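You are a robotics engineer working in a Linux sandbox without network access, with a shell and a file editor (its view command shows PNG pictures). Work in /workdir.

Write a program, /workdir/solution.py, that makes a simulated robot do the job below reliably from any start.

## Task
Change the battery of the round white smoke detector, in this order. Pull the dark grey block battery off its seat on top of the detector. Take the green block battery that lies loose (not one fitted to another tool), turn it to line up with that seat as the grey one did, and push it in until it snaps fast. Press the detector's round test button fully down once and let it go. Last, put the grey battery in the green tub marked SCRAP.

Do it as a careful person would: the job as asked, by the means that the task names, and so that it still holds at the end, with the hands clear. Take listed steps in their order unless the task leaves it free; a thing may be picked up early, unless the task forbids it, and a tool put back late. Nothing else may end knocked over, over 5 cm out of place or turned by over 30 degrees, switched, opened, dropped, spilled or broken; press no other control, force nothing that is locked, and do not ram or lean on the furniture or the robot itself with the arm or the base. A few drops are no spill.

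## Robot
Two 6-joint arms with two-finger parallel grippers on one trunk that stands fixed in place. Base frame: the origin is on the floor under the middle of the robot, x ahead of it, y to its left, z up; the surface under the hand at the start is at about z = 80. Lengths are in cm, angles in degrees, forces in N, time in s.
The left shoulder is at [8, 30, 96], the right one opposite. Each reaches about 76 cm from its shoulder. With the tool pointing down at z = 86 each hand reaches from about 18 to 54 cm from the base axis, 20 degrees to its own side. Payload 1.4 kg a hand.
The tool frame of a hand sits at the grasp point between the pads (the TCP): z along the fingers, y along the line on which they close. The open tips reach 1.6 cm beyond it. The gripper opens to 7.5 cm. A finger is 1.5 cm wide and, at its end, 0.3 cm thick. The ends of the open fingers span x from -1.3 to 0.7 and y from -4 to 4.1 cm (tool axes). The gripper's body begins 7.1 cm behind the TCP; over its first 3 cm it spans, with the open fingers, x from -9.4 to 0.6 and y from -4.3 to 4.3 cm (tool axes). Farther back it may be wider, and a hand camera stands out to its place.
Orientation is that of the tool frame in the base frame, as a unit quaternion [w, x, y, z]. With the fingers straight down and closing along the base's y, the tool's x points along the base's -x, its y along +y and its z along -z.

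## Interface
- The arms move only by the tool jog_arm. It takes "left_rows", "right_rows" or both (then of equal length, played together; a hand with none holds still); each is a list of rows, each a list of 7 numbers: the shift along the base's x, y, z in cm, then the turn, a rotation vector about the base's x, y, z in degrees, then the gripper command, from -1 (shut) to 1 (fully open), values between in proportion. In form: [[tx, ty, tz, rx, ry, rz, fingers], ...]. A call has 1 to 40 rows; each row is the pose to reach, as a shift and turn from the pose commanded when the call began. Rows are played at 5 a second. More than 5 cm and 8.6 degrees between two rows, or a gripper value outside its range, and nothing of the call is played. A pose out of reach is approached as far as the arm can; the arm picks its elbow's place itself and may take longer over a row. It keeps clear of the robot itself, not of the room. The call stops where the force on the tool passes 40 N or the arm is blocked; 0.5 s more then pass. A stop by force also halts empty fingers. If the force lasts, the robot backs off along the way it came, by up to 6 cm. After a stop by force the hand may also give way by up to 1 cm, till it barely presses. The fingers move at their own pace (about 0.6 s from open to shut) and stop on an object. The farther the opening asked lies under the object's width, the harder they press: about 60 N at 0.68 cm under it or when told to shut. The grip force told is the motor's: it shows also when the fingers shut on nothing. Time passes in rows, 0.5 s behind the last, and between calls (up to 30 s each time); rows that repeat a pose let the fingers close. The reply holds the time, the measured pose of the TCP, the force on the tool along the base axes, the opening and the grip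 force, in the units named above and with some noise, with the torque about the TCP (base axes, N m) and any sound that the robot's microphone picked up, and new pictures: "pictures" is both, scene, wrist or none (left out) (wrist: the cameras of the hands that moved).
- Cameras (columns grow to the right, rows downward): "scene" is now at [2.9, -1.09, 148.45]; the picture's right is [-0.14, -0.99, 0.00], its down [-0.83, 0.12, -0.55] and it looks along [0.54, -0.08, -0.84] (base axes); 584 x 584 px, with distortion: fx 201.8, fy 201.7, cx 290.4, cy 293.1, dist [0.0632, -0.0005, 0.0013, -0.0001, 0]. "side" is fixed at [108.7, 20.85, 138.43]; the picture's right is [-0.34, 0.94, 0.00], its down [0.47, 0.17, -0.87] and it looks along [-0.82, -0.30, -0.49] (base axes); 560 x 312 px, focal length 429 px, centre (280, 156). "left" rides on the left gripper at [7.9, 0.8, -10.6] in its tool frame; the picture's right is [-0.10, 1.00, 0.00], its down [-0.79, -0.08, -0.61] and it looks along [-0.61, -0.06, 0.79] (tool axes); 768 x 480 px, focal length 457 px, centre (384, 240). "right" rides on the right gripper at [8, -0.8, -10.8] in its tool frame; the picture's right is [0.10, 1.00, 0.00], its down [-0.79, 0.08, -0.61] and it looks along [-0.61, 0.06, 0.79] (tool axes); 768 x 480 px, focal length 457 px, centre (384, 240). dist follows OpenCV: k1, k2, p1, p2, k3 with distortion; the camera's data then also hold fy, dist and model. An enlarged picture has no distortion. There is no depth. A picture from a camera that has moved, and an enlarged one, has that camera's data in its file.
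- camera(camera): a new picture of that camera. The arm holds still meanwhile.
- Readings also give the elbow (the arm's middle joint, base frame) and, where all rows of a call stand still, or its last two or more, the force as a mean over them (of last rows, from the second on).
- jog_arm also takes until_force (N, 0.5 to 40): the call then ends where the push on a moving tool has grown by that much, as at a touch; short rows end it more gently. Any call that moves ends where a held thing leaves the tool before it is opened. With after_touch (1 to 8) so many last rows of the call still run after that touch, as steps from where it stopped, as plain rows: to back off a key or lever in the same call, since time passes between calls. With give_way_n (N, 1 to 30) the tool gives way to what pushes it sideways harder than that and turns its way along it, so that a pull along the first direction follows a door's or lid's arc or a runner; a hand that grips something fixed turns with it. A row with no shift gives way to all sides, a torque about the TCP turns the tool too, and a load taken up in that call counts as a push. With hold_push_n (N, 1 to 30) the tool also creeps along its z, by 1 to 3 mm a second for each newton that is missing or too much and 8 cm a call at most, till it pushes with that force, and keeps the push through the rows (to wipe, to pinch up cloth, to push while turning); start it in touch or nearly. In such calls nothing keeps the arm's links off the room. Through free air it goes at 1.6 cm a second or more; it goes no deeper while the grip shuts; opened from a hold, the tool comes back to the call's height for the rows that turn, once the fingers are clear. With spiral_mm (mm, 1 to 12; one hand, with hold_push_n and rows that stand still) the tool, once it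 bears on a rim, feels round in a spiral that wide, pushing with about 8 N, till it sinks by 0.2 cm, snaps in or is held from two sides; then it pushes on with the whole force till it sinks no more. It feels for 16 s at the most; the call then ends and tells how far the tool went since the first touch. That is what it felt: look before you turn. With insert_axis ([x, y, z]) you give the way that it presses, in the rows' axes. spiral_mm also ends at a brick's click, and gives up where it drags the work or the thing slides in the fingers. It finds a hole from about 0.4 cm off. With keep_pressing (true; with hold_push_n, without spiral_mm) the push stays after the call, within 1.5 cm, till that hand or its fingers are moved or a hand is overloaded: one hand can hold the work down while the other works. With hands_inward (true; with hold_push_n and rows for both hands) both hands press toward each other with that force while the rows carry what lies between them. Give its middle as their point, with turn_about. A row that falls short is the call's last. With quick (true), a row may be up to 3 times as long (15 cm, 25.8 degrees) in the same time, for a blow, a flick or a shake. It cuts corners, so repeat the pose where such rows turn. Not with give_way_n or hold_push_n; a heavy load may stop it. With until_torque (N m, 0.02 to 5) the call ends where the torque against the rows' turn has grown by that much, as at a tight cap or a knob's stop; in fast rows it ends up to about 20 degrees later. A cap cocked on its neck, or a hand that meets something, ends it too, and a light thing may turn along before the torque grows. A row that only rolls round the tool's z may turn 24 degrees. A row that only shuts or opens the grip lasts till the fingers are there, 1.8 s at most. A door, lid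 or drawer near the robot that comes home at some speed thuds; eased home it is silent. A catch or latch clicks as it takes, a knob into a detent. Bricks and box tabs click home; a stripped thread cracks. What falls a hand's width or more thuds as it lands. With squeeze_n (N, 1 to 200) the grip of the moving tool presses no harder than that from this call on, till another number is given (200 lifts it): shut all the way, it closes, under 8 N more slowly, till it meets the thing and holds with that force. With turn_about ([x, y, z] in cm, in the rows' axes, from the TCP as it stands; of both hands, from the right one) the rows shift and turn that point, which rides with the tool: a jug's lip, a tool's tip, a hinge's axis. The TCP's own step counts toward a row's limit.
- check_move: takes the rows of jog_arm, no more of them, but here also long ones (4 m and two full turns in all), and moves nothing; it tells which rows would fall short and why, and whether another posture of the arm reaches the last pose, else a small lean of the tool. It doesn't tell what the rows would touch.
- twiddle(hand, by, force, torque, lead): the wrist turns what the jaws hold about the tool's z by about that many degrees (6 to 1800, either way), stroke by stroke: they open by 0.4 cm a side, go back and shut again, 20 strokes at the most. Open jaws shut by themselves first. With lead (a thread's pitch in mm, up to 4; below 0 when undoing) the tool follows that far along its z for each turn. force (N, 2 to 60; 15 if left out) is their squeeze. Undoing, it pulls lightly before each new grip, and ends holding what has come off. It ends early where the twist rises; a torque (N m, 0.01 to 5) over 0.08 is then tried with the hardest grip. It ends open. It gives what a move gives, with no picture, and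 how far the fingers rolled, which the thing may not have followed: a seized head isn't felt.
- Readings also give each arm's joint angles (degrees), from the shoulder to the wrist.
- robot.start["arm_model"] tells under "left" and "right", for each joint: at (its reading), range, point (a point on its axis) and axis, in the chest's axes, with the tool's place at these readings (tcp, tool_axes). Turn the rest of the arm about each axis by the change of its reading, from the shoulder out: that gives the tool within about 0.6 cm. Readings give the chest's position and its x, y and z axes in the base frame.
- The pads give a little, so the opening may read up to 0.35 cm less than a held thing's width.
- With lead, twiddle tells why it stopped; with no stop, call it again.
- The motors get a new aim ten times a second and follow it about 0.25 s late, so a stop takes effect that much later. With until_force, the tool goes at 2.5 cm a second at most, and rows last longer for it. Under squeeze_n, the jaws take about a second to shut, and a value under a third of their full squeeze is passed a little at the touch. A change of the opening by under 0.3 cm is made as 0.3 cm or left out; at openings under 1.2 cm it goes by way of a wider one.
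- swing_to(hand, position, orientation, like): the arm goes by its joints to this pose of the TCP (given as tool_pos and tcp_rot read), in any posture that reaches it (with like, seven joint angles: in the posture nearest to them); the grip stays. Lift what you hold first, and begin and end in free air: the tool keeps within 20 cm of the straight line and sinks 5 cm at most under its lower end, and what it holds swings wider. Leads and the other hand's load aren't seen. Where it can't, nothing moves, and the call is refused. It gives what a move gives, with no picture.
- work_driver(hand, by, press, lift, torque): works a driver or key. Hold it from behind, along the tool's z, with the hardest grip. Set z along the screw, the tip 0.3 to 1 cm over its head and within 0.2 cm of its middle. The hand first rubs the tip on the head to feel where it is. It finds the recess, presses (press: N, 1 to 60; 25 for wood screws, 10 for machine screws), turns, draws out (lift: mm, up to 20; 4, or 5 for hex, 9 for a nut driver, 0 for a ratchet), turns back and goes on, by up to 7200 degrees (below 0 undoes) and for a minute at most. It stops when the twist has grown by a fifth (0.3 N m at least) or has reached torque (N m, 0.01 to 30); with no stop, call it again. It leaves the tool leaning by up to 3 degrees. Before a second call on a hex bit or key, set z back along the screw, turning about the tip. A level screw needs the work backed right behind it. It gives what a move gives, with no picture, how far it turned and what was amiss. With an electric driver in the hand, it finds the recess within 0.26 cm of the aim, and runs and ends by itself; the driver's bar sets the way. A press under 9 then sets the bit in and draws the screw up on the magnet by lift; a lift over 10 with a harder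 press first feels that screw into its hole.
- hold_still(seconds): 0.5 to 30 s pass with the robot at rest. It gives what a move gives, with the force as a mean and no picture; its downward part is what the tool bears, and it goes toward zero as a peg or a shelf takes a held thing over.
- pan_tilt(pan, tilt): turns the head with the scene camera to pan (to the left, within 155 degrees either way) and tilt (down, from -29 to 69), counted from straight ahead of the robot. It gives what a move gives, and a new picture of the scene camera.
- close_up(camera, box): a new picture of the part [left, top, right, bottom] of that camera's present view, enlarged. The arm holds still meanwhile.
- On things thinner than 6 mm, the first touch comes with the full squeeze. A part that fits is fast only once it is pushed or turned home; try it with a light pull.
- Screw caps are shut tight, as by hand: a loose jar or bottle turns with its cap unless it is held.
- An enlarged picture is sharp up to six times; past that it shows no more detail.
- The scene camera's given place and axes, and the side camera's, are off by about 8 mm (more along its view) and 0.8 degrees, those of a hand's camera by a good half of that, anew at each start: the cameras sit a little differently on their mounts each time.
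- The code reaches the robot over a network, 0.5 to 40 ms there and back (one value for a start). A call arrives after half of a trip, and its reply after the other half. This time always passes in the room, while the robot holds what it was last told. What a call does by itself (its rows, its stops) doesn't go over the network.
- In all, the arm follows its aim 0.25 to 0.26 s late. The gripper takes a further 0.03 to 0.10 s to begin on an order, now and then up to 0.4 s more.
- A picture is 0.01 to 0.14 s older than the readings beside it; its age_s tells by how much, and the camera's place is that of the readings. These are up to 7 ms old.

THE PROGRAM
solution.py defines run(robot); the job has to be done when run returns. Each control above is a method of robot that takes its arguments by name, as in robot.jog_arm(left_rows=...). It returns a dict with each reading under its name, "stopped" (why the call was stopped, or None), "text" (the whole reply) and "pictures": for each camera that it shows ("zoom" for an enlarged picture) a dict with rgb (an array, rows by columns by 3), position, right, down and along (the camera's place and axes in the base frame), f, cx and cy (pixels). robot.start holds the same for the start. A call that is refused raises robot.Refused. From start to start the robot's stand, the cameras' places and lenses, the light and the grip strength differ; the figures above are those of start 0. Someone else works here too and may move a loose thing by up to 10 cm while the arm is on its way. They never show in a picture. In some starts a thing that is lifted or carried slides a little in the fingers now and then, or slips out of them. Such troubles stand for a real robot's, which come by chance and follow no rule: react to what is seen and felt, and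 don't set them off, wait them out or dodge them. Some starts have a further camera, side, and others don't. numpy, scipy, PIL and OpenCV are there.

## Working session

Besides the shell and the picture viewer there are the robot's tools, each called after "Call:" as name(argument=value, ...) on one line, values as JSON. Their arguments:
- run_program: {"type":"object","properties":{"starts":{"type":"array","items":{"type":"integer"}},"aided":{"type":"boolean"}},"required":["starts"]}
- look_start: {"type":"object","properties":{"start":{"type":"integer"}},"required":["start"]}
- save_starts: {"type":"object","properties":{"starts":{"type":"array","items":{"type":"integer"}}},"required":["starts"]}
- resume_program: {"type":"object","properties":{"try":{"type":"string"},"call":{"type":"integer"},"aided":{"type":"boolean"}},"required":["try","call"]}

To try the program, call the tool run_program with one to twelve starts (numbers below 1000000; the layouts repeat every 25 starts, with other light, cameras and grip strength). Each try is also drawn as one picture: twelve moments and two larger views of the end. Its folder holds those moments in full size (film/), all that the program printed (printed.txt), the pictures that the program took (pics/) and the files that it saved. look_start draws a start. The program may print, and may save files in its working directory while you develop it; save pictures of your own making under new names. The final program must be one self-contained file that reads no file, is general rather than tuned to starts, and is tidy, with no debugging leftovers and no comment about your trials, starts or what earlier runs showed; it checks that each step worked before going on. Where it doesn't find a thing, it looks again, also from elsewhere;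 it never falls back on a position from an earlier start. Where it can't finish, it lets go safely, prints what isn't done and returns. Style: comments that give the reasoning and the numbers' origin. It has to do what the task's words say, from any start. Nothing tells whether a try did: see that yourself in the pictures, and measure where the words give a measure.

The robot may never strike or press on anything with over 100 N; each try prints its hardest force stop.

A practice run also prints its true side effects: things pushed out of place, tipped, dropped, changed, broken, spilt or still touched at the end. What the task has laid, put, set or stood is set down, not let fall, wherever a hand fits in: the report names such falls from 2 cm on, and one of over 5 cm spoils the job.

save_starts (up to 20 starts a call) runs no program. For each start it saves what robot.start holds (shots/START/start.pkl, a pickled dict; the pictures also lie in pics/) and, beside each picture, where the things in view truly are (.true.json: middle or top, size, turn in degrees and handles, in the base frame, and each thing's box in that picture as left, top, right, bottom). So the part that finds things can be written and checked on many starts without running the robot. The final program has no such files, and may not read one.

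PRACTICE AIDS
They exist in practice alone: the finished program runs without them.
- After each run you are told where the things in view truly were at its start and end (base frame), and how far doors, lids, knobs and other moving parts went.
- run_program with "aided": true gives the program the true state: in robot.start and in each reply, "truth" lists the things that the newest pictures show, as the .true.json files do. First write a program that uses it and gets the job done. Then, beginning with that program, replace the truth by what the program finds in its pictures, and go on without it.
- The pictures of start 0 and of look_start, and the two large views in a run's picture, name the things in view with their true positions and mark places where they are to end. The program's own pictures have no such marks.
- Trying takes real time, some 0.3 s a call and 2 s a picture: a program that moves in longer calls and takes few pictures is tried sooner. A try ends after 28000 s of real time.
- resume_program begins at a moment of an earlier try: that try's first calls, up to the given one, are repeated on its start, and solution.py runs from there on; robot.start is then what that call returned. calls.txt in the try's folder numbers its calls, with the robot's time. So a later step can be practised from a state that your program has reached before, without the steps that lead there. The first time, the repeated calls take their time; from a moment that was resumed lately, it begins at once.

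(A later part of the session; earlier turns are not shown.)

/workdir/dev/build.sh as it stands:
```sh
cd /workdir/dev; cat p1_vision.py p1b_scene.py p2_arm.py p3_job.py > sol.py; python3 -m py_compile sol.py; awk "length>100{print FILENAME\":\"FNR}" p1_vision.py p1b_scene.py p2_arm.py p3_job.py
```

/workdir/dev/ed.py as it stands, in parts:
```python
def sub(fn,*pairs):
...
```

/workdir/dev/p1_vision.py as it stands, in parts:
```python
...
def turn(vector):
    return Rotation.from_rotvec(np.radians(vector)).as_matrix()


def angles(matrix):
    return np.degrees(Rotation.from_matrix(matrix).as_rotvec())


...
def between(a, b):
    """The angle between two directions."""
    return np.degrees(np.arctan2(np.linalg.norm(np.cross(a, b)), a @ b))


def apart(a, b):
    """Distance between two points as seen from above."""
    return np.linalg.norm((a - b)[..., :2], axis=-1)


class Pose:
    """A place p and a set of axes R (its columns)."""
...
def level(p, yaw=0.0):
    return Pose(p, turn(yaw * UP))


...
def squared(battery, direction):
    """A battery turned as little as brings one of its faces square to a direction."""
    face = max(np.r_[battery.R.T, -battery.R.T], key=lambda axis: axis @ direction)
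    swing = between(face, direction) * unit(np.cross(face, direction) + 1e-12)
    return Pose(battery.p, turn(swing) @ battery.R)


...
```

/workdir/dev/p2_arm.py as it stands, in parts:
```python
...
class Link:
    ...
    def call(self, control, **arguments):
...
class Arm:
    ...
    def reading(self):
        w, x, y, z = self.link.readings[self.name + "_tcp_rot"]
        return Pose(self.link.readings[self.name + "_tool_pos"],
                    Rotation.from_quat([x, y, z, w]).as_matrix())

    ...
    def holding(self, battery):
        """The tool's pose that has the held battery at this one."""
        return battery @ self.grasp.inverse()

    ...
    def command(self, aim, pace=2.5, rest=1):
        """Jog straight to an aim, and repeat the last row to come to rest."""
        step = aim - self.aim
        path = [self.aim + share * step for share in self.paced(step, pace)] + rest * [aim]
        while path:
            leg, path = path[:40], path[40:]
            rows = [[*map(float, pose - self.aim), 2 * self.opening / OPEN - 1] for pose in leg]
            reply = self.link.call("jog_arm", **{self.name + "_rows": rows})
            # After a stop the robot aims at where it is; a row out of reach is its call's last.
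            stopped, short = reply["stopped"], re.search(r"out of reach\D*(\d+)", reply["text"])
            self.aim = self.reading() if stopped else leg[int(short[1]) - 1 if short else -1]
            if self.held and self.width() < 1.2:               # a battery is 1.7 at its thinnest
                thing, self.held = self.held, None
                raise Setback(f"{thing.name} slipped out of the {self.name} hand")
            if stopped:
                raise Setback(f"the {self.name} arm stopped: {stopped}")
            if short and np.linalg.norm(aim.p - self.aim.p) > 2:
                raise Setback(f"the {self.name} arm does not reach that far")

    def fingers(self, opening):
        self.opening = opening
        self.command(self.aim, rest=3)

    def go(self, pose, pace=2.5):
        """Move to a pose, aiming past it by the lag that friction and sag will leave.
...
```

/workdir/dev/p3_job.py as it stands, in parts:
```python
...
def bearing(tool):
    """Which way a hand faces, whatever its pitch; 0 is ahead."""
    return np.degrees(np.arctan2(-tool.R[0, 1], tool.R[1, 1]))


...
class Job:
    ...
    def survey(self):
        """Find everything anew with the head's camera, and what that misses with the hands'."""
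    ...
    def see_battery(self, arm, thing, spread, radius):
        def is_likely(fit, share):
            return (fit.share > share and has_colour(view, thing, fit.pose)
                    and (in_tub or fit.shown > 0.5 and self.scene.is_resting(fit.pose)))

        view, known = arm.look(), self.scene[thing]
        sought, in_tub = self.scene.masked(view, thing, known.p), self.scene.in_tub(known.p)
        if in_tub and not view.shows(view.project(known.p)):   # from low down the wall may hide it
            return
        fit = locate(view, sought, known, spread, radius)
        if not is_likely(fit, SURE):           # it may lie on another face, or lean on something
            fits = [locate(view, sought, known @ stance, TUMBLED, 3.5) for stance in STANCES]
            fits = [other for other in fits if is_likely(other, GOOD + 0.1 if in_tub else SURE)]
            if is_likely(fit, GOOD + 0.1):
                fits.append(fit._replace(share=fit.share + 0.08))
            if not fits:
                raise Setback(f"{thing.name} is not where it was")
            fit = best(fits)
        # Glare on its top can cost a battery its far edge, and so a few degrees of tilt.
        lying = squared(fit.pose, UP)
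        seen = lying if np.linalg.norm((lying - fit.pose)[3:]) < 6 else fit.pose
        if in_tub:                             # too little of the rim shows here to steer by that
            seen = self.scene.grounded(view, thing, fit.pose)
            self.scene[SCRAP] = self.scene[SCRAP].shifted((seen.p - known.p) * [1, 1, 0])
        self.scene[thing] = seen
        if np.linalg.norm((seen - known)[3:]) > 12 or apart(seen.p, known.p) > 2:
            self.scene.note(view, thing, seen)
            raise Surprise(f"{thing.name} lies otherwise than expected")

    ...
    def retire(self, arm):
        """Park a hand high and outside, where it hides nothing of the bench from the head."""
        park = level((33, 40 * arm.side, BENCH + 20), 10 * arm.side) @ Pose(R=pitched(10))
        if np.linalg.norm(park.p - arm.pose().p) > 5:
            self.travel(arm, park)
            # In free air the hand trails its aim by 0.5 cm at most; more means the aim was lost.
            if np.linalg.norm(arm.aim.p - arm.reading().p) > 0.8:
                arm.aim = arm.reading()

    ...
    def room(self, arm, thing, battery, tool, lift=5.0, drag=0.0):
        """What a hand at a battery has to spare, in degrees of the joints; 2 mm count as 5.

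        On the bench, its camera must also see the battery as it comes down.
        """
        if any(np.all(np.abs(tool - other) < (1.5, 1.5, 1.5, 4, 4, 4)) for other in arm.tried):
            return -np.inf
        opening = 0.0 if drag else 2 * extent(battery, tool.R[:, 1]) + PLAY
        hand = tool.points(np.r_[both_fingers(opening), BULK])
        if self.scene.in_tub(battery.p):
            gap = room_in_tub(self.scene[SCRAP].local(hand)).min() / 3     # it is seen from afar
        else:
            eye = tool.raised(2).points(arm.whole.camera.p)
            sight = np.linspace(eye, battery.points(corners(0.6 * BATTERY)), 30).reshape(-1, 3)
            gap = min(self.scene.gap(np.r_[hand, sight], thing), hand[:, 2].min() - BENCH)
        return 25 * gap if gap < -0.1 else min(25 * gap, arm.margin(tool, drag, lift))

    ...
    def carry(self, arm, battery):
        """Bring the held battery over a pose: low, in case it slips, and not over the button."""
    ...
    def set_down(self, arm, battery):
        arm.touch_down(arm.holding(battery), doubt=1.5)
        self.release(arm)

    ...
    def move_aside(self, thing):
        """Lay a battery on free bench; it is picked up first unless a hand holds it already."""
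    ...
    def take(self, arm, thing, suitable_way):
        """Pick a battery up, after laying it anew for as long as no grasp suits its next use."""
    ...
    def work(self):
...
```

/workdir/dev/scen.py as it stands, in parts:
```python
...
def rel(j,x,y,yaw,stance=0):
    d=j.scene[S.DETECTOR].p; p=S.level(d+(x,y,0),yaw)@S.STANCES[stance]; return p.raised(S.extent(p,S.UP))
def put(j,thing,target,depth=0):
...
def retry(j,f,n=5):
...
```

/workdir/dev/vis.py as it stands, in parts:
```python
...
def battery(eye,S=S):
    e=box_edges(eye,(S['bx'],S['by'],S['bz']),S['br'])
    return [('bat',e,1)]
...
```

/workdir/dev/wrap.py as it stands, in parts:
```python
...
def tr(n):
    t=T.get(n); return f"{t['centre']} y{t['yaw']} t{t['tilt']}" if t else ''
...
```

```bash
cd /workdir; cat dev/p1_vision.py
```

```text
"""Change the battery of a smoke detector, test it, and scrap the old battery.

The detector stands loose, so the right hand pins it while the left pulls the grey battery off.
The left hand parks that battery on the bench, fits the green one and presses the button; the
right hand, the only one that reaches the tub, then sets the grey battery down in it.

The arms' readings are some millimetres and degrees off, while the seat forgives about 2 mm and
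3 degrees. So the head camera only tells where to look, and every grasp and fit is steered by
outlines that are matched in the hand's own camera. Lengths are in cm, angles in degrees.
"""
import re
from collections import namedtuple

import cv2
import numpy as np
from scipy.spatial.transform import Rotation

# ------------------------------------------------------------------------------------ geometry

AHEAD, LEFT, UP = np.eye(3)


def unit(v):
    return v / np.linalg.norm(v, axis=-1, keepdims=True)


def turn(vector):
    return Rotation.from_rotvec(np.radians(vector)).as_matrix()


def angles(matrix):
    return np.degrees(Rotation.from_matrix(matrix).as_rotvec())


def heading(matrix):
    return np.degrees(np.arctan2(matrix[1, 0], matrix[0, 0]))


def between(a, b):
    """The angle between two directions."""
    return np.degrees(np.arctan2(np.linalg.norm(np.cross(a, b)), a @ b))


def apart(a, b):
    """Distance between two points as seen from above."""
    return np.linalg.norm((a - b)[..., :2], axis=-1)


class Pose:
    """A place p and a set of axes R (its columns)."""

    def __init__(self, p=(0, 0, 0), R=np.eye(3)):
        self.p, self.R = np.array(p, float), R

    def __matmul__(self, other):
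        return Pose(self.points(other.p), self.R @ other.R)

    def __add__(self, step):
        """Shifted and turned in place by six numbers, as in a row of jog_arm."""
        return Pose(self.p + step[:3], turn(step[3:]) @ self.R)

    def __sub__(self, other):
        return np.r_[self.p - other.p, angles(self.R @ other.R.T)]

    def inverse(self):
        return Pose(-self.p @ self.R, self.R.T)

    def points(self, local):
        return np.asarray(local) @ self.R.T + self.p

    def local(self, points):
        return (points - self.p) @ self.R

    def shifted(self, shift):
        return Pose(self.p + shift, self.R)

    def raised(self, height):
        return self.shifted(height * UP)


def level(p, yaw=0.0):
    return Pose(p, turn(yaw * UP))


# -------------------------------------------------------------------------------------- shapes
# Sizes are those of the parts themselves, measured in calibrated close-ups. An outline is a
# function of the eye's place in the part's axes. It gives edge points as rows of (point,
# direction of the edge, outward direction), and for each whether its inside is surely darker.

BENCH = 80.0                              # height of the work surface, from the robot's data
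BATTERY = np.array([2.3, 1.3, 0.85])      # half sizes; its origin is its middle
TUB = np.array([7.2, 10.2, 3.5])          # half sizes at the rim; its origin is its middle
INSIDE = TUB - (0.9, 0.9, 0.0)            # ... and within its walls
TUB_FLOOR = 0.3                           # thickness
RADIUS, TOP = 5.5, 3.0                    # the detector; its origin is the middle of its foot
SEAT = Pose((0.0, 2.0, 3.95))             # a battery that has snapped fast, in those axes
BUTTON = np.array([0.0, -2.2, 3.9])       # middle of the button's top
BUTTON_RADIUS = 1.19
LAMP = np.array([2.785, -1.193, TOP])
TIP = 1.57                                # the finger tips lie this far beyond the TCP
# A finger's outline for its own camera, down the back and up the pad (y counts from the pad).
FINGER = np.array([[0.79, 1.32, -3.03], [0.67, 0.70, -1.22], [0.61, 0.25, TIP],
                   [0.53, 0.0, TIP], [-0.62, 0.0, TIP], [-2.84, 0.0, -1.39]])
FINGER_ROOT = np.array([[1.0, 2.4, -5.7], [1.1, 0.0, -7.1], [-7.0, 0.0, -7.1]])
RACKS = np.array([(x, y, z) for x, z in ((1, -6), (1, -8)) for y in (-6, 6)])    # that drive them


def corners(half):
    return half * (2 * np.array(list(np.ndindex(2, 2, 2))) - 1)


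def extent(battery, direction):
    """Half a battery's size along a direction."""
    return np.abs(direction @ battery.R) @ BATTERY


def squared(battery, direction):
    """A battery turned as little as brings one of its faces square to a direction."""
    face = max(np.r_[battery.R.T, -battery.R.T], key=lambda axis: axis @ direction)
    swing = between(face, direction) * unit(np.cross(face, direction) + 1e-12)
    return Pose(battery.p, turn(swing) @ battery.R)


def line(start, end, outward, step):
    count = max(2, int(np.linalg.norm(end - start) / step))
    points = start + np.outer((np.arange(count) + 0.5) / count, end - start)
    return np.stack(np.broadcast_arrays(points, unit(end - start), outward), 1)


def ring(middle, radius, count):
    angle = (np.arange(count) + 0.5) * 2 * np.pi / count
    outward = np.c_[np.cos(angle), np.sin(angle), np.zeros(count)]
    return np.stack([middle + radius * outward, np.cross(UP, outward), outward], 1)


def box_edges(eye, half, rounding, step, graze=0.0, axes=(0, 1, 2)):
    """A box's outline: the edges that have one face turned to the eye and the other away.

    A face counts as turned away unless the sine of the eye's angle over it passes graze.
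    """
    core, limit, edges = half - rounding, half + graze * np.linalg.norm(eye), []
    for a in axes:
        b, c, along = (a + 1) % 3, (a + 2) % 3, np.eye(3)[a]
        for sign_b, sign_c in ((-1, -1), (-1, 1), (1, -1), (1, 1)):
            if (sign_b * eye[b] > limit[b]) != (sign_c * eye[c] > limit[c]):
                middle = np.zeros(3)
                middle[[b, c]] = sign_b * core[b], sign_c * core[c]
                outward = unit(np.cross(along, middle - eye))
                outward *= np.sign(outward @ middle)
                middle += rounding * outward
                span = (core[a] - 0.1) * along
                edges.append(line(middle - span, middle + span, outward, step))
    return np.concatenate(edges)


def joined(dark, either=()):
    edges = np.concatenate([*dark, *either])
    return edges, np.arange(len(edges)) < sum(map(len, dark))


def battery_outline(eye):
    """A face seen at under 9 degrees mirrors the bench and loses its own colour."""
    return joined([box_edges(eye, BATTERY, 0.25, 0.12, graze=0.15)])


def tub_outline(eye):
    """Of each wall the rim, or the foot where its outside shows; without the round corners."""
    edges = []
    for outward in (AHEAD, LEFT, -AHEAD, -LEFT):
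        middle, span = TUB * (outward + UP), (TUB - 1.3) * np.cross(UP, outward)
        if unit(eye - middle) @ outward > 0.23:
            middle = TUB * (outward - UP) - 0.5 * outward      # the rim stands out over the foot
        edges.append(line(middle - span, middle + span, outward, 0.6))
    return joined(edges)


def detector_outline(eye):
    """The 24 dark vent slots show in any light; lamp and button tell which way it is turned."""
    def facing(edges, slope=0.0):
        return np.sum(unit(eye - edges[:, 0]) * unit(edges[:, 2] + slope * UP), 1)

    slots = []
    for k in range(24):
        slot = level((0, 0, 0), 15 * k) @ Pose((5.545, 0, 0.985))
        seen_from = slot.local(eye)
        if unit(seen_from)[0] > 0.15:
            edges = box_edges(seen_from, np.array([0.04, 0.15, 0.595]), 0.0, 0.25, axes=(1, 2))
            edges = edges @ slot.R.T
            edges[:, 0] += slot.p
            slots.append(edges)
    rim = ring(TOP * UP, 4.785, 96)
    shoulder = ring(1.93 * UP, 5.478, 96)
    shoulder = shoulder[(facing(shoulder) < 0) & (facing(shoulder, 0.65) > 0.1)]
    foot = ring(0 * UP, 5.485, 72)
    foot = foot[facing(foot) > 0.15]
    # Of the lamp and the button, the foot shows on the near side and the top on the far side.
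    lamp = ring(LAMP, 0.426, 20)
    lamp[facing(lamp) < 0, 0, 2] += 0.09
    button = ring(np.r_[BUTTON[:2], TOP], BUTTON_RADIUS, 32)
    far = facing(button) < 0
    grazed = unit(np.cross(button[:, 1], button[:, 0] + 0.8 * UP - eye))
    grazed *= np.sign(np.sum(grazed * (button[:, 2] + UP), 1))[:, None]
    button[far, 0] += ((BUTTON[2] - TOP - 0.2) * UP + 0.2 * (grazed - button[:, 2]))[far]
    return joined([*slots, lamp], [rim, shoulder, foot, button])


def finger_points(points, side, opening):
    return (points + LEFT * opening / 2) * [1, side, 1]


def open_fingers_outline(_eye):
    edges = []
    for side in (-1, 1):
        points = finger_points(FINGER, side, 7.5)
        outward = np.array([LEFT * side, LEFT * side, AHEAD + UP, -LEFT * side, -LEFT * side])
        edges += [line(*row, 0.12) for row in zip(points, points[1:], outward)]
    return joined(edges)


# channel: what sets it off from its surroundings; detail: pixels a cm at which it is sought.
Thing = namedtuple("Thing", "name outline channel detail")
DETECTOR = Thing("the smoke detector", detector_outline, "light", 16)
OLD = Thing("the grey battery", battery_outline, "light", 16)
NEW = Thing("the green battery", battery_outline, "green", 16)
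SCRAP = Thing("the scrap tub", tub_outline, "green", 6)
BATTERIES = OLD, NEW
FINGERS = Thing("the fingers", open_fingers_outline, "light", 30)

# -------------------------------------------------------------------------------------- vision

# shown: the part of an outline that is in view; share: how much of that part was found.
Fit = namedtuple("Fit", "pose shown share")
CLUTTER = 0.4     # the share that stray edges give, and that a hidden part is credited with
GOOD = 0.55       # ... that confirms a thing where it is expected
SURE = 0.85       # ... and that no wrong pose reaches
FAINT = 0.012     # a slope that grain and wood texture reach by themselves
COLOURED = 0.5    # the "colour" of the tub's floor; the grey battery's is under 0.2


class View:
    """A picture with its camera."""

    def __init__(self, rgb, camera, focal, centre):
        self.rgb, self.camera, self.focal, self.centre = rgb, camera, focal, centre
        self.size = np.array(rgb.shape[1::-1])
        r, g, b = cv2.split(cv2.GaussianBlur(rgb.astype(np.float32), (0, 0), 0.7))
        # Logarithm and ratios make the edges' strength independent of the light. In each
        # channel the thing sought is the darker side; "colour" sets grey off from green and copper.
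        colour = 5 * (np.maximum(g, 0.8 * r) - b) / (r + g + b + 15)
        self.channels = {"light": np.log(0.3 * r + 0.55 * g + 0.15 * b + 40),
                         "green": -3 * (g - 0.65 * r - 0.35 * b) / (r + g + b + 60),
                         "colour": np.minimum(colour, COLOURED)}
        self.free = np.ones(rgb.shape[:2], np.uint8)

    @classmethod
    def of(cls, picture, correction=Pose()):
        axes = np.c_[picture["right"], picture["down"], picture["along"]]
        camera = Pose(picture["position"], Rotation.from_matrix(axes).as_matrix())
        centre = np.array([picture["cx"], picture["cy"]]) - 0.5
        return cls(np.asarray(picture["rgb"]), correction @ camera, picture["f"], centre)

    def detail(self, point):
        return self.focal / self.camera.local(point)[2]

    def reduced(self, point, detail):
        """The same view with no more than so many pixels a cm at that point."""
        scale = detail / self.detail(point)
        if not 0 < scale < 0.9:
            return self
        rgb, free = (cv2.resize(image, None, fx=scale, fy=scale, interpolation=cv2.INTER_AREA)
                     for image in (self.rgb, self.free))
        view = View(rgb, self.camera, self.focal * scale, (self.centre + 0.5) * scale - 0.5)
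        view.free = free
        return view

    def project(self, points):
        seen = self.camera.local(points)
        return self.centre + self.focal * seen[..., :2] / np.maximum(seen[..., 2:], 0.5)

    def ray(self, pixel):
        return unit(self.camera.R @ np.r_[(pixel - self.centre) / self.focal, 1])

    def at_height(self, points, height):
        """The points on the same lines of sight that lie at that height."""
        sight = points - self.camera.p
        return self.camera.p + sight * (height - self.camera.p[2]) / sight[..., 2:]

    def box_around(self, points):
        """A box of the picture's own shape, and within it, that shows these points."""
        pixels = np.clip(self.project(points), 0, self.size)
        low, high = pixels.min(0), pixels.max(0)
        span = self.size * np.clip(np.max((high - low) / self.size), 1 / 6, 1)
        low = np.clip((low + high - span) / 2, 0, self.size - span)
        return [int(v) for v in np.r_[low, low + span]]

    def hide(self, points, all_but=False):
        """Leave out what lies behind this convex body, or all but that; with 4 pixels to spare."""
        hull = cv2.convexHull(np.round(self.project(points)).astype(np.int32))
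        body = cv2.fillConvexPoly(np.zeros_like(self.free), hull, 1)
        self.free[body != all_but] = 0
        cv2.polylines(self.free, [hull], True, 0, 8)

    def shows(self, pixels):
        inside = np.all((pixels > 3) & (pixels < self.size - 4), -1)
        cells = np.where(inside[..., None], np.round(pixels), 0).astype(int)
        return inside & (self.free[cells[..., 1], cells[..., 0]] > 0)

    def sample(self, channel, pixels):
        pixels = pixels.astype(np.float32)
        return cv2.remap(self.channels[channel], pixels[..., 0], pixels[..., 1],
                         cv2.INTER_LINEAR, borderMode=cv2.BORDER_REPLICATE)

    def outline(self, thing, pose):
        """A thing's edge points: in space, in the picture, outward there, and if dark inside."""
        edges, dark = thing.outline(pose.local(self.camera.p))
        points, along, outward = np.swapaxes(edges @ pose.R.T, 0, 1)
        points = points + pose.p
        pixels = self.project(points)
        normals = unit(self.project(points + 0.01 * along) - pixels)[:, ::-1] * [-1, 1]
        flipped = np.sum(normals * (self.project(points + 0.01 * outward) - pixels), 1) < 0
        normals[flipped] *= -1
        return points, pixels, normals, dark


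def search(view, thing, guesses, radius):
    """Slide each guess's outline over the picture by up to radius; the poses, best match first.

    Only the edges' directions count, not their contrast. Each has 2 pixels of play, so it is
    enough to try every second pixel.
    """
    view = view.reduced(guesses[0].p, thing.detail)
    smooth = cv2.GaussianBlur(view.channels[thing.channel], (0, 0), 1.0)
    slope = np.dstack([cv2.Sobel(smooth, cv2.CV_32F, *order) / 8 for order in ((1, 0), (0, 1))])
    slope /= np.linalg.norm(slope, axis=2, keepdims=True) + 0.02
    reach = int(radius * view.detail(guesses[0].p) / 2) + 1
    maps = {}
    for sector, dark in np.ndindex(16, 2):
        match = slope @ np.float32([np.cos(sector * np.pi / 8), np.sin(sector * np.pi / 8)])
        match = (np.maximum(match, 0) if dark else np.abs(match)) ** 3 * view.free
        match = cv2.dilate(match, np.ones((5, 5), np.uint8))
        match = np.where(view.free, match, np.float32(CLUTTER))[::2, ::2]
        maps[sector, dark] = np.pad(match - match.mean(), 2 * reach)
    found, width = [], 2 * reach + 1
    for guess in guesses:
        _, pixels, normals, dark = view.outline(thing, guess)
        sectors = np.round(np.arctan2(normals[:, 1], normals[:, 0]) * 8 / np.pi).astype(int) % 16
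        total = np.zeros((width, width), np.float32)
        for (u, v), *key in zip(np.round(pixels / 2).astype(int) + reach, sectors, dark):
            window = maps[tuple(key)][v:v + width, u:u + width]
            if min(u, v) >= 0 and window.shape == total.shape:
                total += window
        shift = 2 * (np.array(np.unravel_index(total.argmax(), total.shape))[::-1] - reach)
        # A shift in the picture is a swing about the camera.
        sight = guess.p - view.camera.p
        swing = turn(np.degrees(np.cross(unit(sight), view.ray(view.project(guess.p) + shift))))
        found.append((total.max() / len(pixels),
                      Pose(view.camera.p + swing @ sight, swing @ guess.R)))
    return [pose for _, pose in sorted(found, key=lambda item: -item[0])]


def nearest_edges(view, channel, pixels, normals, dark, reach):
    """For each outline point, how far out (in pixels) the picture's edge lies, and its slope."""
    steps = np.arange(-reach - 2, reach + 3)
    across = pixels[:, None] + steps[:, None] * normals[:, None]
    along = normals[:, None, ::-1] * [-1, 1]
    profile = np.mean([view.sample(channel, across + k * along) for k in (-2, 0, 2)], 0)
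    slope = (profile[:, 2:] - profile[:, :-2]) / 2
    slope = np.where(dark[:, None], slope, np.abs(slope))
    before, here, after, steps = slope[:, :-2], slope[:, 1:-1], slope[:, 2:], steps[2:-2]
    peaks = np.where((here >= before) & (here > after) & (here > 0), here, 0)
    best = np.argmax(peaks * np.exp(-(steps / reach) ** 2), 1)
    rows = np.arange(len(best))
    before, here, after, peak = (table[rows, best] for table in (before, here, after, peaks))
    fraction = 0.5 * (before - after) / np.minimum(before - 2 * here + after, -1e-9)
    return steps[best] + np.clip(fraction, -1, 1), peak


def refine(view, thing, start, spread, expected=None):
    """Pull a pose onto the picture's edges by robust least squares.

    spread (3 x cm, 3 x degrees) is how far the pose may be from the expected one (or else from
    the start); it holds what the picture leaves open.
    """
    pose, expected, prior = start, expected or start, np.diag(1 / np.square(spread))
    for reach in (12, 8, 6, 4, 3, 3):
        outline = view.outline(thing, pose)
        shown = view.shows(outline[1])
        if shown.mean() < 0.25:
            return Fit(start, 0.0, 0.0)
        points, pixels, normals, dark = (part[shown] for part in outline)
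        offset, slope = nearest_edges(view, thing.channel, pixels, normals, dark, reach)
        moves = np.concatenate([np.tile(np.eye(3)[:, None], (1, len(points), 1)),
                                np.radians(np.cross(np.eye(3)[:, None], points - pose.p))])
        effect = np.sum((view.project(points + 1e-3 * moves) - pixels) * normals, 2).T / 1e-3
        step = np.zeros(6)
        for scatter in np.linspace(reach / 2, max(reach / 5, 0.8), 4):
            outlying = ((offset - effect @ step) / scatter) ** 2
            weight = slope ** 2 / (slope ** 2 + FAINT ** 2) / (2 * scatter * (1 + outlying)) ** 2
            step = np.linalg.solve(effect.T @ (weight[:, None] * effect) + prior,
                                   effect.T @ (weight * offset) + prior @ (expected - pose))
        pose = pose + step
    found = (np.abs(offset - effect @ step) < 1.5) & (slope > FAINT)
    return Fit(pose, shown.mean(), found.mean())


def best(fits):
    return max(fits, key=lambda fit: fit.shown * (fit.share - CLUTTER))


def locate(view, thing, guess, spread, radius):
    """Find a thing within radius of a guess, in all six degrees of freedom."""
    draws = np.random.default_rng(0).normal(size=(60, 6)) * spread
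    starts = search(view, thing, [guess] + [guess + draw for draw in draws], radius)[:4]
    coarse = view.reduced(guess.p, 1.5 * thing.detail)
    fit = best(refine(coarse, thing, start, spread, guess) for start in [guess, *starts])
    fine = view.reduced(guess.p, 8 * thing.detail)
    return fit._replace(pose=refine(fine, thing, fit.pose, spread, guess).pose)
```

```bash
cd /workdir/dev; cat > /tmp/e.py <<'E'
from ed import sub
sub('p1_vision.py','''    def inverse(self):
        return Pose(-self.p''','''    def is_near(self, other, distance, angle):
        step = self - other
        return np.linalg.norm(step[:3]) < distance and np.linalg.norm(step[3:]) < angle

    def inverse(self):
        return Pose(-self.p''')
sub('p2_arm.py','''            if short and np.linalg.norm(aim.p - self.aim.p) > 2:
''','''            if short and not aim.is_near(self.aim, 2, 6):
''')
sub('p3_job.py','''            # In free air the hand trails its aim by 0.5 cm at most; more means the aim was lost.
            if np.linalg.norm(arm.aim.p - arm.reading().p) > 0.8:
''','''            # Friction leaves it 0.5 cm and 1 degree behind at most; more, and the aim is miscounted.
            if not arm.aim.is_near(arm.reading(), 0.8, 2):
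''','''np.all(np.abs(tool - other) < (1.5, 1.5, 1.5, 4, 4, 4)) for''','''tool.is_near(other, 2, 5) for''',
'''        if np.linalg.norm((seen - known)[3:]) > 12 or apart(seen.p, known.p) > 2:
''','''        if not seen.is_near(known, 2.2, 12):
''')
sub('p3_job.py','''            # Friction leaves it 0.5 cm and 1 degree behind at most; more, and the aim is miscounted.
''','''            # Friction leaves it up to 0.5 cm and 1 degree behind; more, and the aim is miscounted.
''')
E
PYTHONPATH=. python3 /tmp/e.py; sh build.sh; cd ..; cat runs/04[23]_start*/printed.txt runs/03*_start*/printed.txt runs/02[23]_start*/printed.txt 2>/dev/null| grep setback | sort | uniq -c | sort -rn
cat >> dev/scen.py <<'E'
def orient(j,R):
    def turnings(thing,battery,tool):
        flat=S.squared(battery,S.UP); pivot=flat.R@battery.R.T@tool.R[:,1]
        for roll in (0,70,-70):
            for yaw in range(-150,151,15):
                t=S.Pose(R=S.turn(yaw*S.UP)@S.turn(roll*pivot)@flat.R); a,_,top=S.squared(t,S.UP).R.T
                if abs(S.bearing(tool)+yaw)<120: yield .1*(abs(roll)+abs(yaw))+S.between(top,R[:,2])+1.2*S.between(a,R[:,0]),t
    j.turnings=turnings
    try:
        for _ in range(5):
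            if np.linalg.norm(S.angles(j.scene[S.NEW].R@R.T))<20: return
            j.move_aside(S.NEW); j.survey()
    finally: del j.turnings
def drop(j,x,y,h,yaw=0):
    j.take(j.left,S.NEW,j.way_to_fit); p=S.level(j.scene[S.DETECTOR].p+(x,y,h+.85),yaw)
    j.carry(j.left,p); j.left.go(j.left.holding(p)); j.left.held=None; j.left.fingers(7.5)
def green(j,cases):
    G='green block battery'
    for c in cases:
        S.print('--- placing',c)
        if c[0]=='R': f=lambda: orient(j,S.turn(np.array(c[1],float))@S.turn(np.array(c[2],float)))
        elif c[0]=='drop': f=lambda: drop(j,*c[1:])
        else: f=lambda: put(j,S.NEW,rel(j,*c))
        if retry(j,f)=='fail': return
        r=j.link.call('camera',camera='scene'); S.print('--- TEST',c,wrap.tr(G))
        def test():
            j.take(j.left,S.NEW,j.way_to_fit); S.print('--- HELD',wrap.tr(G))
            p=rel(j,-6,14,0); j.carry(j.left,p); j.set_down(j.left,p)
        if retry(j,test,8)=='fail': return
        j.survey(); S.print('--- OK',wrap.tr(G),'det',wrap.tr('smoke detector'))
E
cat > solution.py <<'E'
import sys; sys.path.insert(0,'/workdir/dev')
import wrap, scen, numpy as np
from wrap import S
def main(robot):
    j=S.Job(robot); scen.retry(j,j.take_off_old)
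    d=j.scene[S.DETECTOR].p; lay=int(np.argmin([np.hypot(*(d[:2]-c)) for c in ((50,10),(50,0),(45,5),(50,5))]))
    C=[[('R',(0,0,180),(0,0,0)),('drop',0,5.8,3.8),(7,16,20)],
       [('R',(0,0,0),(90,0,0)),('drop',0,3,4.5,25),(-2,7.2,0)],
       [('R',(0,0,0),(180,0,0)),('drop',-3,6.5,4.2),(9,12,-20)],
       [('R',(0,0,0),(0,90,0)),('drop',-6,2,4.0),(0,23,25)]][lay]
    scen.green(j,C)
    j.work()
def run(robot): wrap.run(robot,main)
E
```

```text
     14 setback: the detector is not where it was
      7 setback: the grey battery is not where it was
      6 setback: there is no way to lay the grey battery aside
      6 setback: the grey battery lies at another angle
      5 setback: the right hand does not get to its place
      3 setback: the tub is not where it was
      3 setback: the smoke detector is not to be seen
      2 setback: the right arm stopped: stopped in row 12 (right hand): the arm was blocked; the commanded pose is now the measured one
      2 setback: the grey battery slipped out of the left hand
      2 setback: the grey battery fell into the tub, where the fingers cannot get at it
      2 setback: the fingers did not close properly on the green battery
      1 setback: the right arm stopped: stopped in row 11 (right hand): the arm was blocked; the commanded pose is now the measured one
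      1 setback: the left arm stopped: stopped in row 3 (left hand): the force on the tool passed its limit at 40 N (the readings are from after the stop); the commanded pose is now the measured one
      1 setback: the left arm does not reach that far
      1 setback: the grey battery slipped out of the right hand
      1 setback: the grey battery is not to be seen
      1 setback: the green battery is not where it was
      1 setback: the green battery cannot be made out in the fingers
      1 setback: the fingers did not close properly on the grey battery
```

Call:
run_program(starts=[50,51,52,53], aided=true)

```text
start 50: the program ran to its end; ended at 533 s after 474 calls; force stops 0; side effects: none; picture: runs/051_start50/film.png
truly, at the start (base frame, cm): smoke detector middle [50.0, 10.0, 81.5], turned 0.0 degrees; smoke detector test button middle [50.0, 7.8, 83.4], slid to -0.0 (shut 0.0, open 0.4); grey block battery middle [50.0, 12.0, 83.9], turned 0.0 degrees; green offcut tub middle [52.0, -18.0, 83.5], turned -90.0 degrees; green block battery middle [50.0, 23.0, 80.8], turned 0.0 degrees; pipe offcut middle [49.2, -21.0, 81.1], turned -81.0 degrees; pipe offcut middle [52.2, -20.9, 81.1], turned -63.0 degrees; pipe offcut middle [49.2, -14.0, 81.1], turned -90.0 degrees; pipe offcut middle [52.2, -13.9, 81.1], turned -72.0 degrees; pipe offcut middle [55.2, -13.9, 81.1], turned -54.0 degrees; oak moulding middle [67.0, -39.0, 84.0], turned -90.0 degrees; fixing batten middle [68.0, 37.0, 82.2], turned -90.0 degrees; skirting sample middle [67.5, -16.0, 85.9], turned -90.0 degrees; stud offcut middle [68.0, 12.0, 83.1], turned -90.0 degrees; claw hammer middle [80.8, 31.3, 81.6], turned -90.0 degrees; fluted dowel middle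 [81.0, -20.0, 85.2], slid to 0.0 (shut 0.0, open 2.5)
truly, at the end (base frame, cm): smoke detector middle [50.0, 10.1, 81.5], turned 0.0 degrees; smoke detector test button middle [50.0, 7.9, 83.4], slid to -0.0 (shut 0.0, open 0.4); grey block battery middle [55.1, -18.2, 81.2], turned 0.0 degrees; green offcut tub middle [52.0, -18.0, 83.5], turned -90.0 degrees; pipe offcut middle [49.2, -21.0, 81.2], turned -81.0 degrees; pipe offcut middle [52.2, -20.9, 81.2], turned -63.0 degrees; pipe offcut middle [49.2, -14.0, 81.2], turned -90.0 degrees; pipe offcut middle [52.2, -13.9, 81.2], turned -72.0 degrees; green block battery middle [50.0, 12.1, 83.9], turned 0.0 degrees; oak moulding middle [67.0, -39.0, 84.0], turned -90.0 degrees; fixing batten middle [68.0, 37.0, 82.2], turned -90.0 degrees; pipe offcut middle [56.0, -12.6, 81.2], turned -51.0 degrees; sunk screw head middle [68.0, 27.0, 84.4], turned to -0.0 degrees (shut 0.0, open 360.0); skirting sample middle [67.5, -16.0, 85.9], turned -90.0 degrees
truly, parts that move: smoke detector test button slides from 0 (shut) to 4 (open) mm: -0 at the start, -0 to 4 on the way, -0 at the end; fluted dowel slides from 0 (shut) to 25 (open) mm: 0 at the start, 0 to 0 on the way, 0 at the end; glue gun trigger slides from 0 (shut) to 12 (open) mm: -0 at the start, -0 to -0 on the way, -0 at the end; middle screw head turns from 0 (shut) to 360 (open) degrees: -0 at the start, -0 to -0 on the way, -0 at the end; left screw head turns from 0 (shut) to 360 (open) degrees: -0 at the start, -0 to -0 on the way, -0 at the end; sunk screw head turns from 0 (shut) to 360 (open) degrees: -0 at the start, -0 to -0 on the way, -0 at the end; middle screw slides from 0 (shut) to 22 (open) mm: -0 at the start, -0 to -0 on the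 way, -0 at the end; proud nail slides from 0 (shut) to 16 (open) mm: 0 at the start, 0 to 0 on the way, 0 at the end
--- placing ('R', (0, 0, 180), (0, 0, 0))
--- TEST ('R', (0, 0, 180), (0, 0, 0)) [41.6, 23.6, 80.8] y-177.0 t0
--- HELD [42.3, 23.6, 80.8] y-24.0 t0
--- OK [43.6, 23.7, 80.8] y1.0 t0 det [50.0, 10.0, 81.5] y0.0 t0
--- placing ('drop', 0, 5.8, 3.8)
--- TEST ('drop', 0, 5.8, 3.8) [49.8, 18.7, 80.8] y17.0 t180
--- HELD [42.3, 29.7, 80.9] y3.0 t0
--- OK [43.8, 23.7, 80.8] y1.0 t0 det [50.0, 10.0, 81.5] y0.0 t0
--- placing (7, 16, 20)
--- TEST (7, 16, 20) [56.9, 25.5, 80.8] y21.0 t0
--- HELD [57.0, 25.4, 80.9] y22.0 t0
--- OK [43.9, 23.7, 80.8] y1.0 t0 det [50.0, 10.0, 81.5] y0.0 t0
done: pull off the grey battery
done: snap in the green battery
done: press the test button
done: put the grey battery in the tub

start 51: the program ran to its end; ended at 479 s after 410 calls; force stops 0; side effects: none; picture: runs/051_start51/film.png
truly, at the start (base frame, cm): smoke detector middle [50.0, 0.0, 81.5], turned 0.0 degrees; smoke detector test button middle [50.0, -2.2, 83.4], slid to -0.0 (shut 0.0, open 0.4); grey block battery middle [50.0, 2.0, 83.9], turned 0.0 degrees; green offcut tub middle [52.0, -28.0, 83.5], turned -90.0 degrees; pipe offcut middle [49.2, -31.0, 81.1], turned -81.0 degrees; pipe offcut middle [49.2, -24.0, 81.1], turned -90.0 degrees; pipe offcut middle [52.2, -30.9, 81.1], turned -63.0 degrees; pipe offcut middle [52.2, -23.9, 81.1], turned -72.0 degrees; pipe offcut middle [55.2, -23.9, 81.1], turned -54.0 degrees; green block battery middle [50.0, 13.0, 80.8], turned 0.0 degrees; fixing batten middle [68.0, 27.0, 82.2], turned -90.0 degrees; skirting sample middle [67.5, -26.0, 85.9], turned -90.0 degrees; oak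 moulding middle [67.0, -49.0, 84.0], turned -90.0 degrees; stud offcut middle [68.0, 2.0, 83.1], turned -90.0 degrees; fluted dowel middle [81.0, -30.0, 85.2], slid to 0.0 (shut 0.0, open 2.5); claw hammer middle [80.8, 21.3, 81.6], turned -90.0 degrees
truly, at the end (base frame, cm): smoke detector middle [50.0, 0.4, 81.5], turned 2.0 degrees; smoke detector test button middle [50.1, -1.8, 83.4], slid to -0.0 (shut 0.0, open 0.4); grey block battery middle [55.4, -28.0, 81.2], turned -1.0 degrees; green offcut tub middle [52.0, -28.0, 83.5], turned -90.0 degrees; pipe offcut middle [49.2, -31.0, 81.2], turned -81.0 degrees; pipe offcut middle [52.2, -30.9, 81.2], turned -63.0 degrees; pipe offcut middle [49.2, -24.0, 81.2], turned -90.0 degrees; pipe offcut middle [52.2, -23.9, 81.2], turned -72.0 degrees; pipe offcut middle [54.9, -23.3, 81.1], turned -51.0 degrees; oak moulding middle [67.0, -49.0, 84.0], turned -90.0 degrees; fixing batten middle [68.0, 27.0, 82.2], turned -90.0 degrees; skirting sample middle [67.5, -26.0, 85.9], turned -90.0 degrees; green block battery middle [49.9, 2.4, 83.9], turned 1.0 degrees; sunk screw head middle [68.0, 17.0, 84.4], turned to -0.0 degrees (shut 0.0, open 360.0)
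truly, parts that move: smoke detector test button slides from 0 (shut) to 4 (open) mm: -0 at the start, -0 to 4 on the way, -0 at the end; fluted dowel slides from 0 (shut) to 25 (open) mm: 0 at the start, 0 to 0 on the way, 0 at the end; left screw head turns from 0 (shut) to 360 (open) degrees: -0 at the start, -0 to -0 on the way, -0 at the end; middle screw head turns from 0 (shut) to 360 (open) degrees: -0 at the start, -0 to -0 on the way, -0 at the end; sunk screw head turns from 0 (shut) to 360 (open) degrees: -0 at the start, -0 to -0 on the way, -0 at the end; middle screw slides from 0 (shut) to 22 (open) mm: -0 at the start, -0 to -0 on the way, -0 at the end; proud nail slides from 0 (shut) to 16 (open) mm: 0 at the start, 0 to 0 on the way, 0 at the end; left screw slides from 0 (shut) to 22 (open) mm: -0 at the start, -0 to -0 on the way, -0 at the end
--- placing ('R', (0, 0, 0), (90, 0, 0))
--- TEST ('R', (0, 0, 0), (90, 0, 0)) [42.5, 19.3, 81.3] y-2.0 t90
--- HELD [42.0, 14.4, 80.9] y-3.0 t0
--- OK [43.9, 13.9, 80.8] y0.0 t0 det [50.1, 0.1, 81.5] y1.0 t0
--- placing ('drop', 0, 3, 4.5, 25)
--- TEST ('drop', 0, 3, 4.5, 25) [49.7, 3.3, 83.8] y22.0 t0
--- HELD [49.7, 3.3, 83.9] y21.0 t0
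--- OK [43.7, 13.9, 80.8] y-1.0 t0 det [50.0, 0.4, 81.5] y1.0 t0
--- placing (-2, 7.2, 0)
--- TEST (-2, 7.2, 0) [48.1, 7.6, 80.8] y0.0 t0
--- HELD [42.1, 14.3, 80.8] y-1.0 t0
--- OK [43.8, 14.1, 80.8] y0.0 t0 det [50.0, 0.4, 81.5] y1.0 t0
done: pull off the grey battery
done: snap in the green battery
done: press the test button
done: put the grey battery in the tub

start 52: the program ran to its end; ended at 553 s after 479 calls; force stops 0; side effects: none; picture: runs/051_start52/film.png
truly, at the start (base frame, cm): smoke detector middle [45.0, 5.0, 81.5], turned 0.0 degrees; smoke detector test button middle [45.0, 2.8, 83.4], slid to -0.0 (shut 0.0, open 0.4); grey block battery middle [45.0, 7.0, 83.9], turned 0.0 degrees; green offcut tub middle [47.0, -23.0, 83.5], turned -90.0 degrees; green block battery middle [45.0, 18.0, 80.8], turned 0.0 degrees; pipe offcut middle [44.2, -26.0, 81.1], turned -81.0 degrees; pipe offcut middle [47.2, -25.9, 81.1], turned -63.0 degrees; pipe offcut middle [44.2, -19.0, 81.1], turned -90.0 degrees; pipe offcut middle [47.2, -18.9, 81.1], turned -72.0 degrees; pipe offcut middle [50.2, -18.9, 81.1], turned -54.0 degrees; fixing batten middle [63.0, 32.0, 82.2], turned -90.0 degrees; sunk screw head middle [63.0, 22.0, 84.4], turned to -0.0 degrees (shut 0.0, open 360.0); stud offcut middle [63.0, 7.0, 83.1], turned -90.0 degrees; skirting sample middle [62.5, -21.0, 85.9], turned -90.0 degrees; oak moulding middle [62.0, -44.0, 84.0], turned -90.0 degrees; claw hammer middle [75.8, 26.3, 81.6], turned -90.0 degrees
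truly, at the end (base frame, cm): smoke detector middle [45.4, 5.2, 81.5], turned -1.0 degrees; smoke detector test button middle [45.3, 3.0, 83.4], slid to -0.0 (shut 0.0, open 0.4); grey block battery middle [50.2, -23.4, 81.2], turned -1.0 degrees; green offcut tub middle [47.0, -23.0, 83.5], turned -90.0 degrees; pipe offcut middle [44.2, -26.0, 81.2], turned -81.0 degrees; pipe offcut middle [47.2, -25.9, 81.2], turned -63.0 degrees; pipe offcut middle [44.2, -19.0, 81.2], turned -90.0 degrees; pipe offcut middle [47.2, -18.9, 81.2], turned -72.0 degrees; pipe offcut middle [50.9, -18.0, 81.2], turned -53.0 degrees; oak moulding middle [62.0, -44.0, 84.0], turned -90.0 degrees; fixing batten middle [63.0, 32.0, 82.2], turned -90.0 degrees; skirting sample middle [62.5, -21.0, 85.9], turned -90.0 degrees; sunk screw head middle [63.0, 22.0, 84.4], turned to -0.0 degrees (shut 0.0, open 360.0); green block battery middle [45.4, 7.2, 83.9], turned -1.0 degrees; glue gun trigger middle [69.1, -60.4, 88.5], slid to -0.0 (shut 0.0, open 1.2); glue gun switch middle [70.0, -62.0, 94.9], turned to -8.0 degrees (shut -8.0, open 8.0)
truly, parts that move: smoke detector test button slides from 0 (shut) to 4 (open) mm: -0 at the start, -0 to 4 on the way, -0 at the end; sunk screw head turns from 0 (shut) to 360 (open) degrees: -0 at the start, -0 to -0 on the way, -0 at the end; glue gun trigger slides from 0 (shut) to 12 (open) mm: -0 at the start, -0 to -0 on the way, -0 at the end; glue gun switch turns from -8 (shut) to 8 (open) degrees: -8 at the start, -8 to -8 on the way, -8 at the end; left screw head turns from 0 (shut) to 360 (open) degrees: -0 at the start, -0 to -0 on the way, -0 at the end; middle screw head turns from 0 (shut) to 360 (open) degrees: -0 at the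 start, -0 to -0 on the way, -0 at the end; middle screw slides from 0 (shut) to 22 (open) mm: -0 at the start, -0 to -0 on the way, -0 at the end; proud nail slides from 0 (shut) to 16 (open) mm: 0 at the start, 0 to 0 on the way, 0 at the end
--- placing ('R', (0, 0, 0), (180, 0, 0))
setback: the left hand does not get to its place
setback: the left hand does not get to its place
setback: the left hand does not get to its place
setback: the left hand does not get to its place
setback: the left hand does not get to its place
GAVE UP
done: pull off the grey battery
done: snap in the green battery
done: press the test button
done: put the grey battery in the tub

start 53: the program ran to its end; ended at 718 s after 620 calls; force stops 0; side effects: none; picture: runs/051_start53/film.png
truly, at the start (base frame, cm): smoke detector middle [50.0, 5.0, 81.5], turned 0.0 degrees; smoke detector test button middle [50.0, 2.8, 83.4], slid to -0.0 (shut 0.0, open 0.4); grey block battery middle [50.0, 7.0, 83.9], turned 0.0 degrees; green offcut tub middle [52.0, -23.0, 83.5], turned -90.0 degrees; pipe offcut middle [49.2, -26.0, 81.1], turned -81.0 degrees; pipe offcut middle [52.2, -25.9, 81.1], turned -63.0 degrees; pipe offcut middle [49.2, -19.0, 81.1], turned -90.0 degrees; green block battery middle [50.0, 18.0, 80.8], turned 0.0 degrees; pipe offcut middle [52.2, -18.9, 81.1], turned -72.0 degrees; pipe offcut middle [55.2, -18.9, 81.1], turned -54.0 degrees; middle screw head middle [68.0, 32.0, 86.6], turned to -0.0 degrees (shut 0.0, open 360.0); fixing batten middle [68.0, 32.0, 82.2], turned -90.0 degrees; left screw head middle [68.0, 42.0, 86.6], turned to -0.0 degrees (shut 0.0, open 360.0); skirting sample middle [67.5, -21.0, 85.9], turned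 -90.0 degrees; oak moulding middle [67.0, -44.0, 84.0], turned -90.0 degrees; stud offcut middle [68.0, 7.0, 83.1], turned -90.0 degrees
truly, at the end (base frame, cm): smoke detector middle [50.0, 5.2, 81.5], turned -1.0 degrees; smoke detector test button middle [50.0, 3.0, 83.4], slid to -0.0 (shut 0.0, open 0.4); grey block battery middle [55.3, -23.3, 81.2], turned 0.0 degrees; green offcut tub middle [52.0, -23.0, 83.5], turned -90.0 degrees; pipe offcut middle [49.2, -26.0, 81.2], turned -81.0 degrees; pipe offcut middle [52.2, -25.9, 81.2], turned -63.0 degrees; pipe offcut middle [49.2, -19.0, 81.2], turned -90.0 degrees; pipe offcut middle [52.2, -18.9, 81.2], turned -72.0 degrees; pipe offcut middle [55.8, -17.9, 81.2], turned -52.0 degrees; left screw head middle [68.0, 42.0, 86.6], turned to -0.0 degrees (shut 0.0, open 360.0); middle screw head middle [68.0, 32.0, 86.6], turned to -0.0 degrees (shut 0.0, open 360.0); oak moulding middle [67.0, -44.0, 84.0], turned -90.0 degrees; fixing batten middle [68.0, 32.0, 82.2], turned -90.0 degrees; green block battery middle [50.0, 7.2, 83.9], turned 0.0 degrees; sunk screw head middle [68.0, 22.0, 84.4], turned to -0.0 degrees (shut 0.0, open 360.0); skirting sample middle [67.5, -21.0, 85.9], turned -90.0 degrees
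truly, parts that move: smoke detector test button slides from 0 (shut) to 4 (open) mm: -0 at the start, -0 to 4 on the way, -0 at the end; middle screw head turns from 0 (shut) to 360 (open) degrees: -0 at the start, -0 to -0 on the way, -0 at the end; left screw head turns from 0 (shut) to 360 (open) degrees: -0 at the start, -0 to -0 on the way, -0 at the end; fluted dowel slides from 0 (shut) to 25 (open) mm: 0 at the start, 0 to 0 on the way, 0 at the end; sunk screw head turns from 0 (shut) to 360 (open) degrees: -0 at the start, -0 to -0 on the way, -0 at the end; middle screw slides from 0 (shut) to 22 (open) mm: -0 at the start, -0 to -0 on the way, -0 at the end; proud nail slides from 0 (shut) to 16 (open) mm: 0 at the start, 0 to 0 on the way, 0 at the end; left screw slides from 0 (shut) to 22 (open) mm: -0 at the start, -0 to -0 on the way, -0 at the end
--- placing ('R', (0, 0, 0), (0, 90, 0))
setback: the green battery is not where it was
--- TEST ('R', (0, 0, 0), (0, 90, 0)) [42.2, 18.8, 82.3] y-176.0 t90
setback: the green battery is not where it was
setback: the left hand does not get to its place
--- HELD [42.1, 18.6, 80.9] y4.0 t0
--- OK [43.7, 18.5, 80.8] y1.0 t0 det [50.0, 5.0, 81.5] y0.0 t0
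--- placing ('drop', -6, 2, 4.0)
--- TEST ('drop', -6, 2, 4.0) [38.6, 7.8, 80.8] y159.0 t180
--- HELD [41.7, 18.5, 80.9] y-28.0 t0
--- OK [43.7, 18.6, 80.8] y1.0 t0 det [50.0, 5.0, 81.5] y0.0 t0
--- placing (0, 23, 25)
--- TEST (0, 23, 25) [49.7, 27.1, 80.8] y26.0 t0
--- HELD [49.7, 27.1, 80.8] y26.0 t0
--- OK [43.7, 18.5, 80.8] y1.0 t0 det [50.0, 5.0, 81.5] y0.0 t0
done: pull off the grey battery
done: snap in the green battery
done: press the test button
done: put the grey battery in the tub
```

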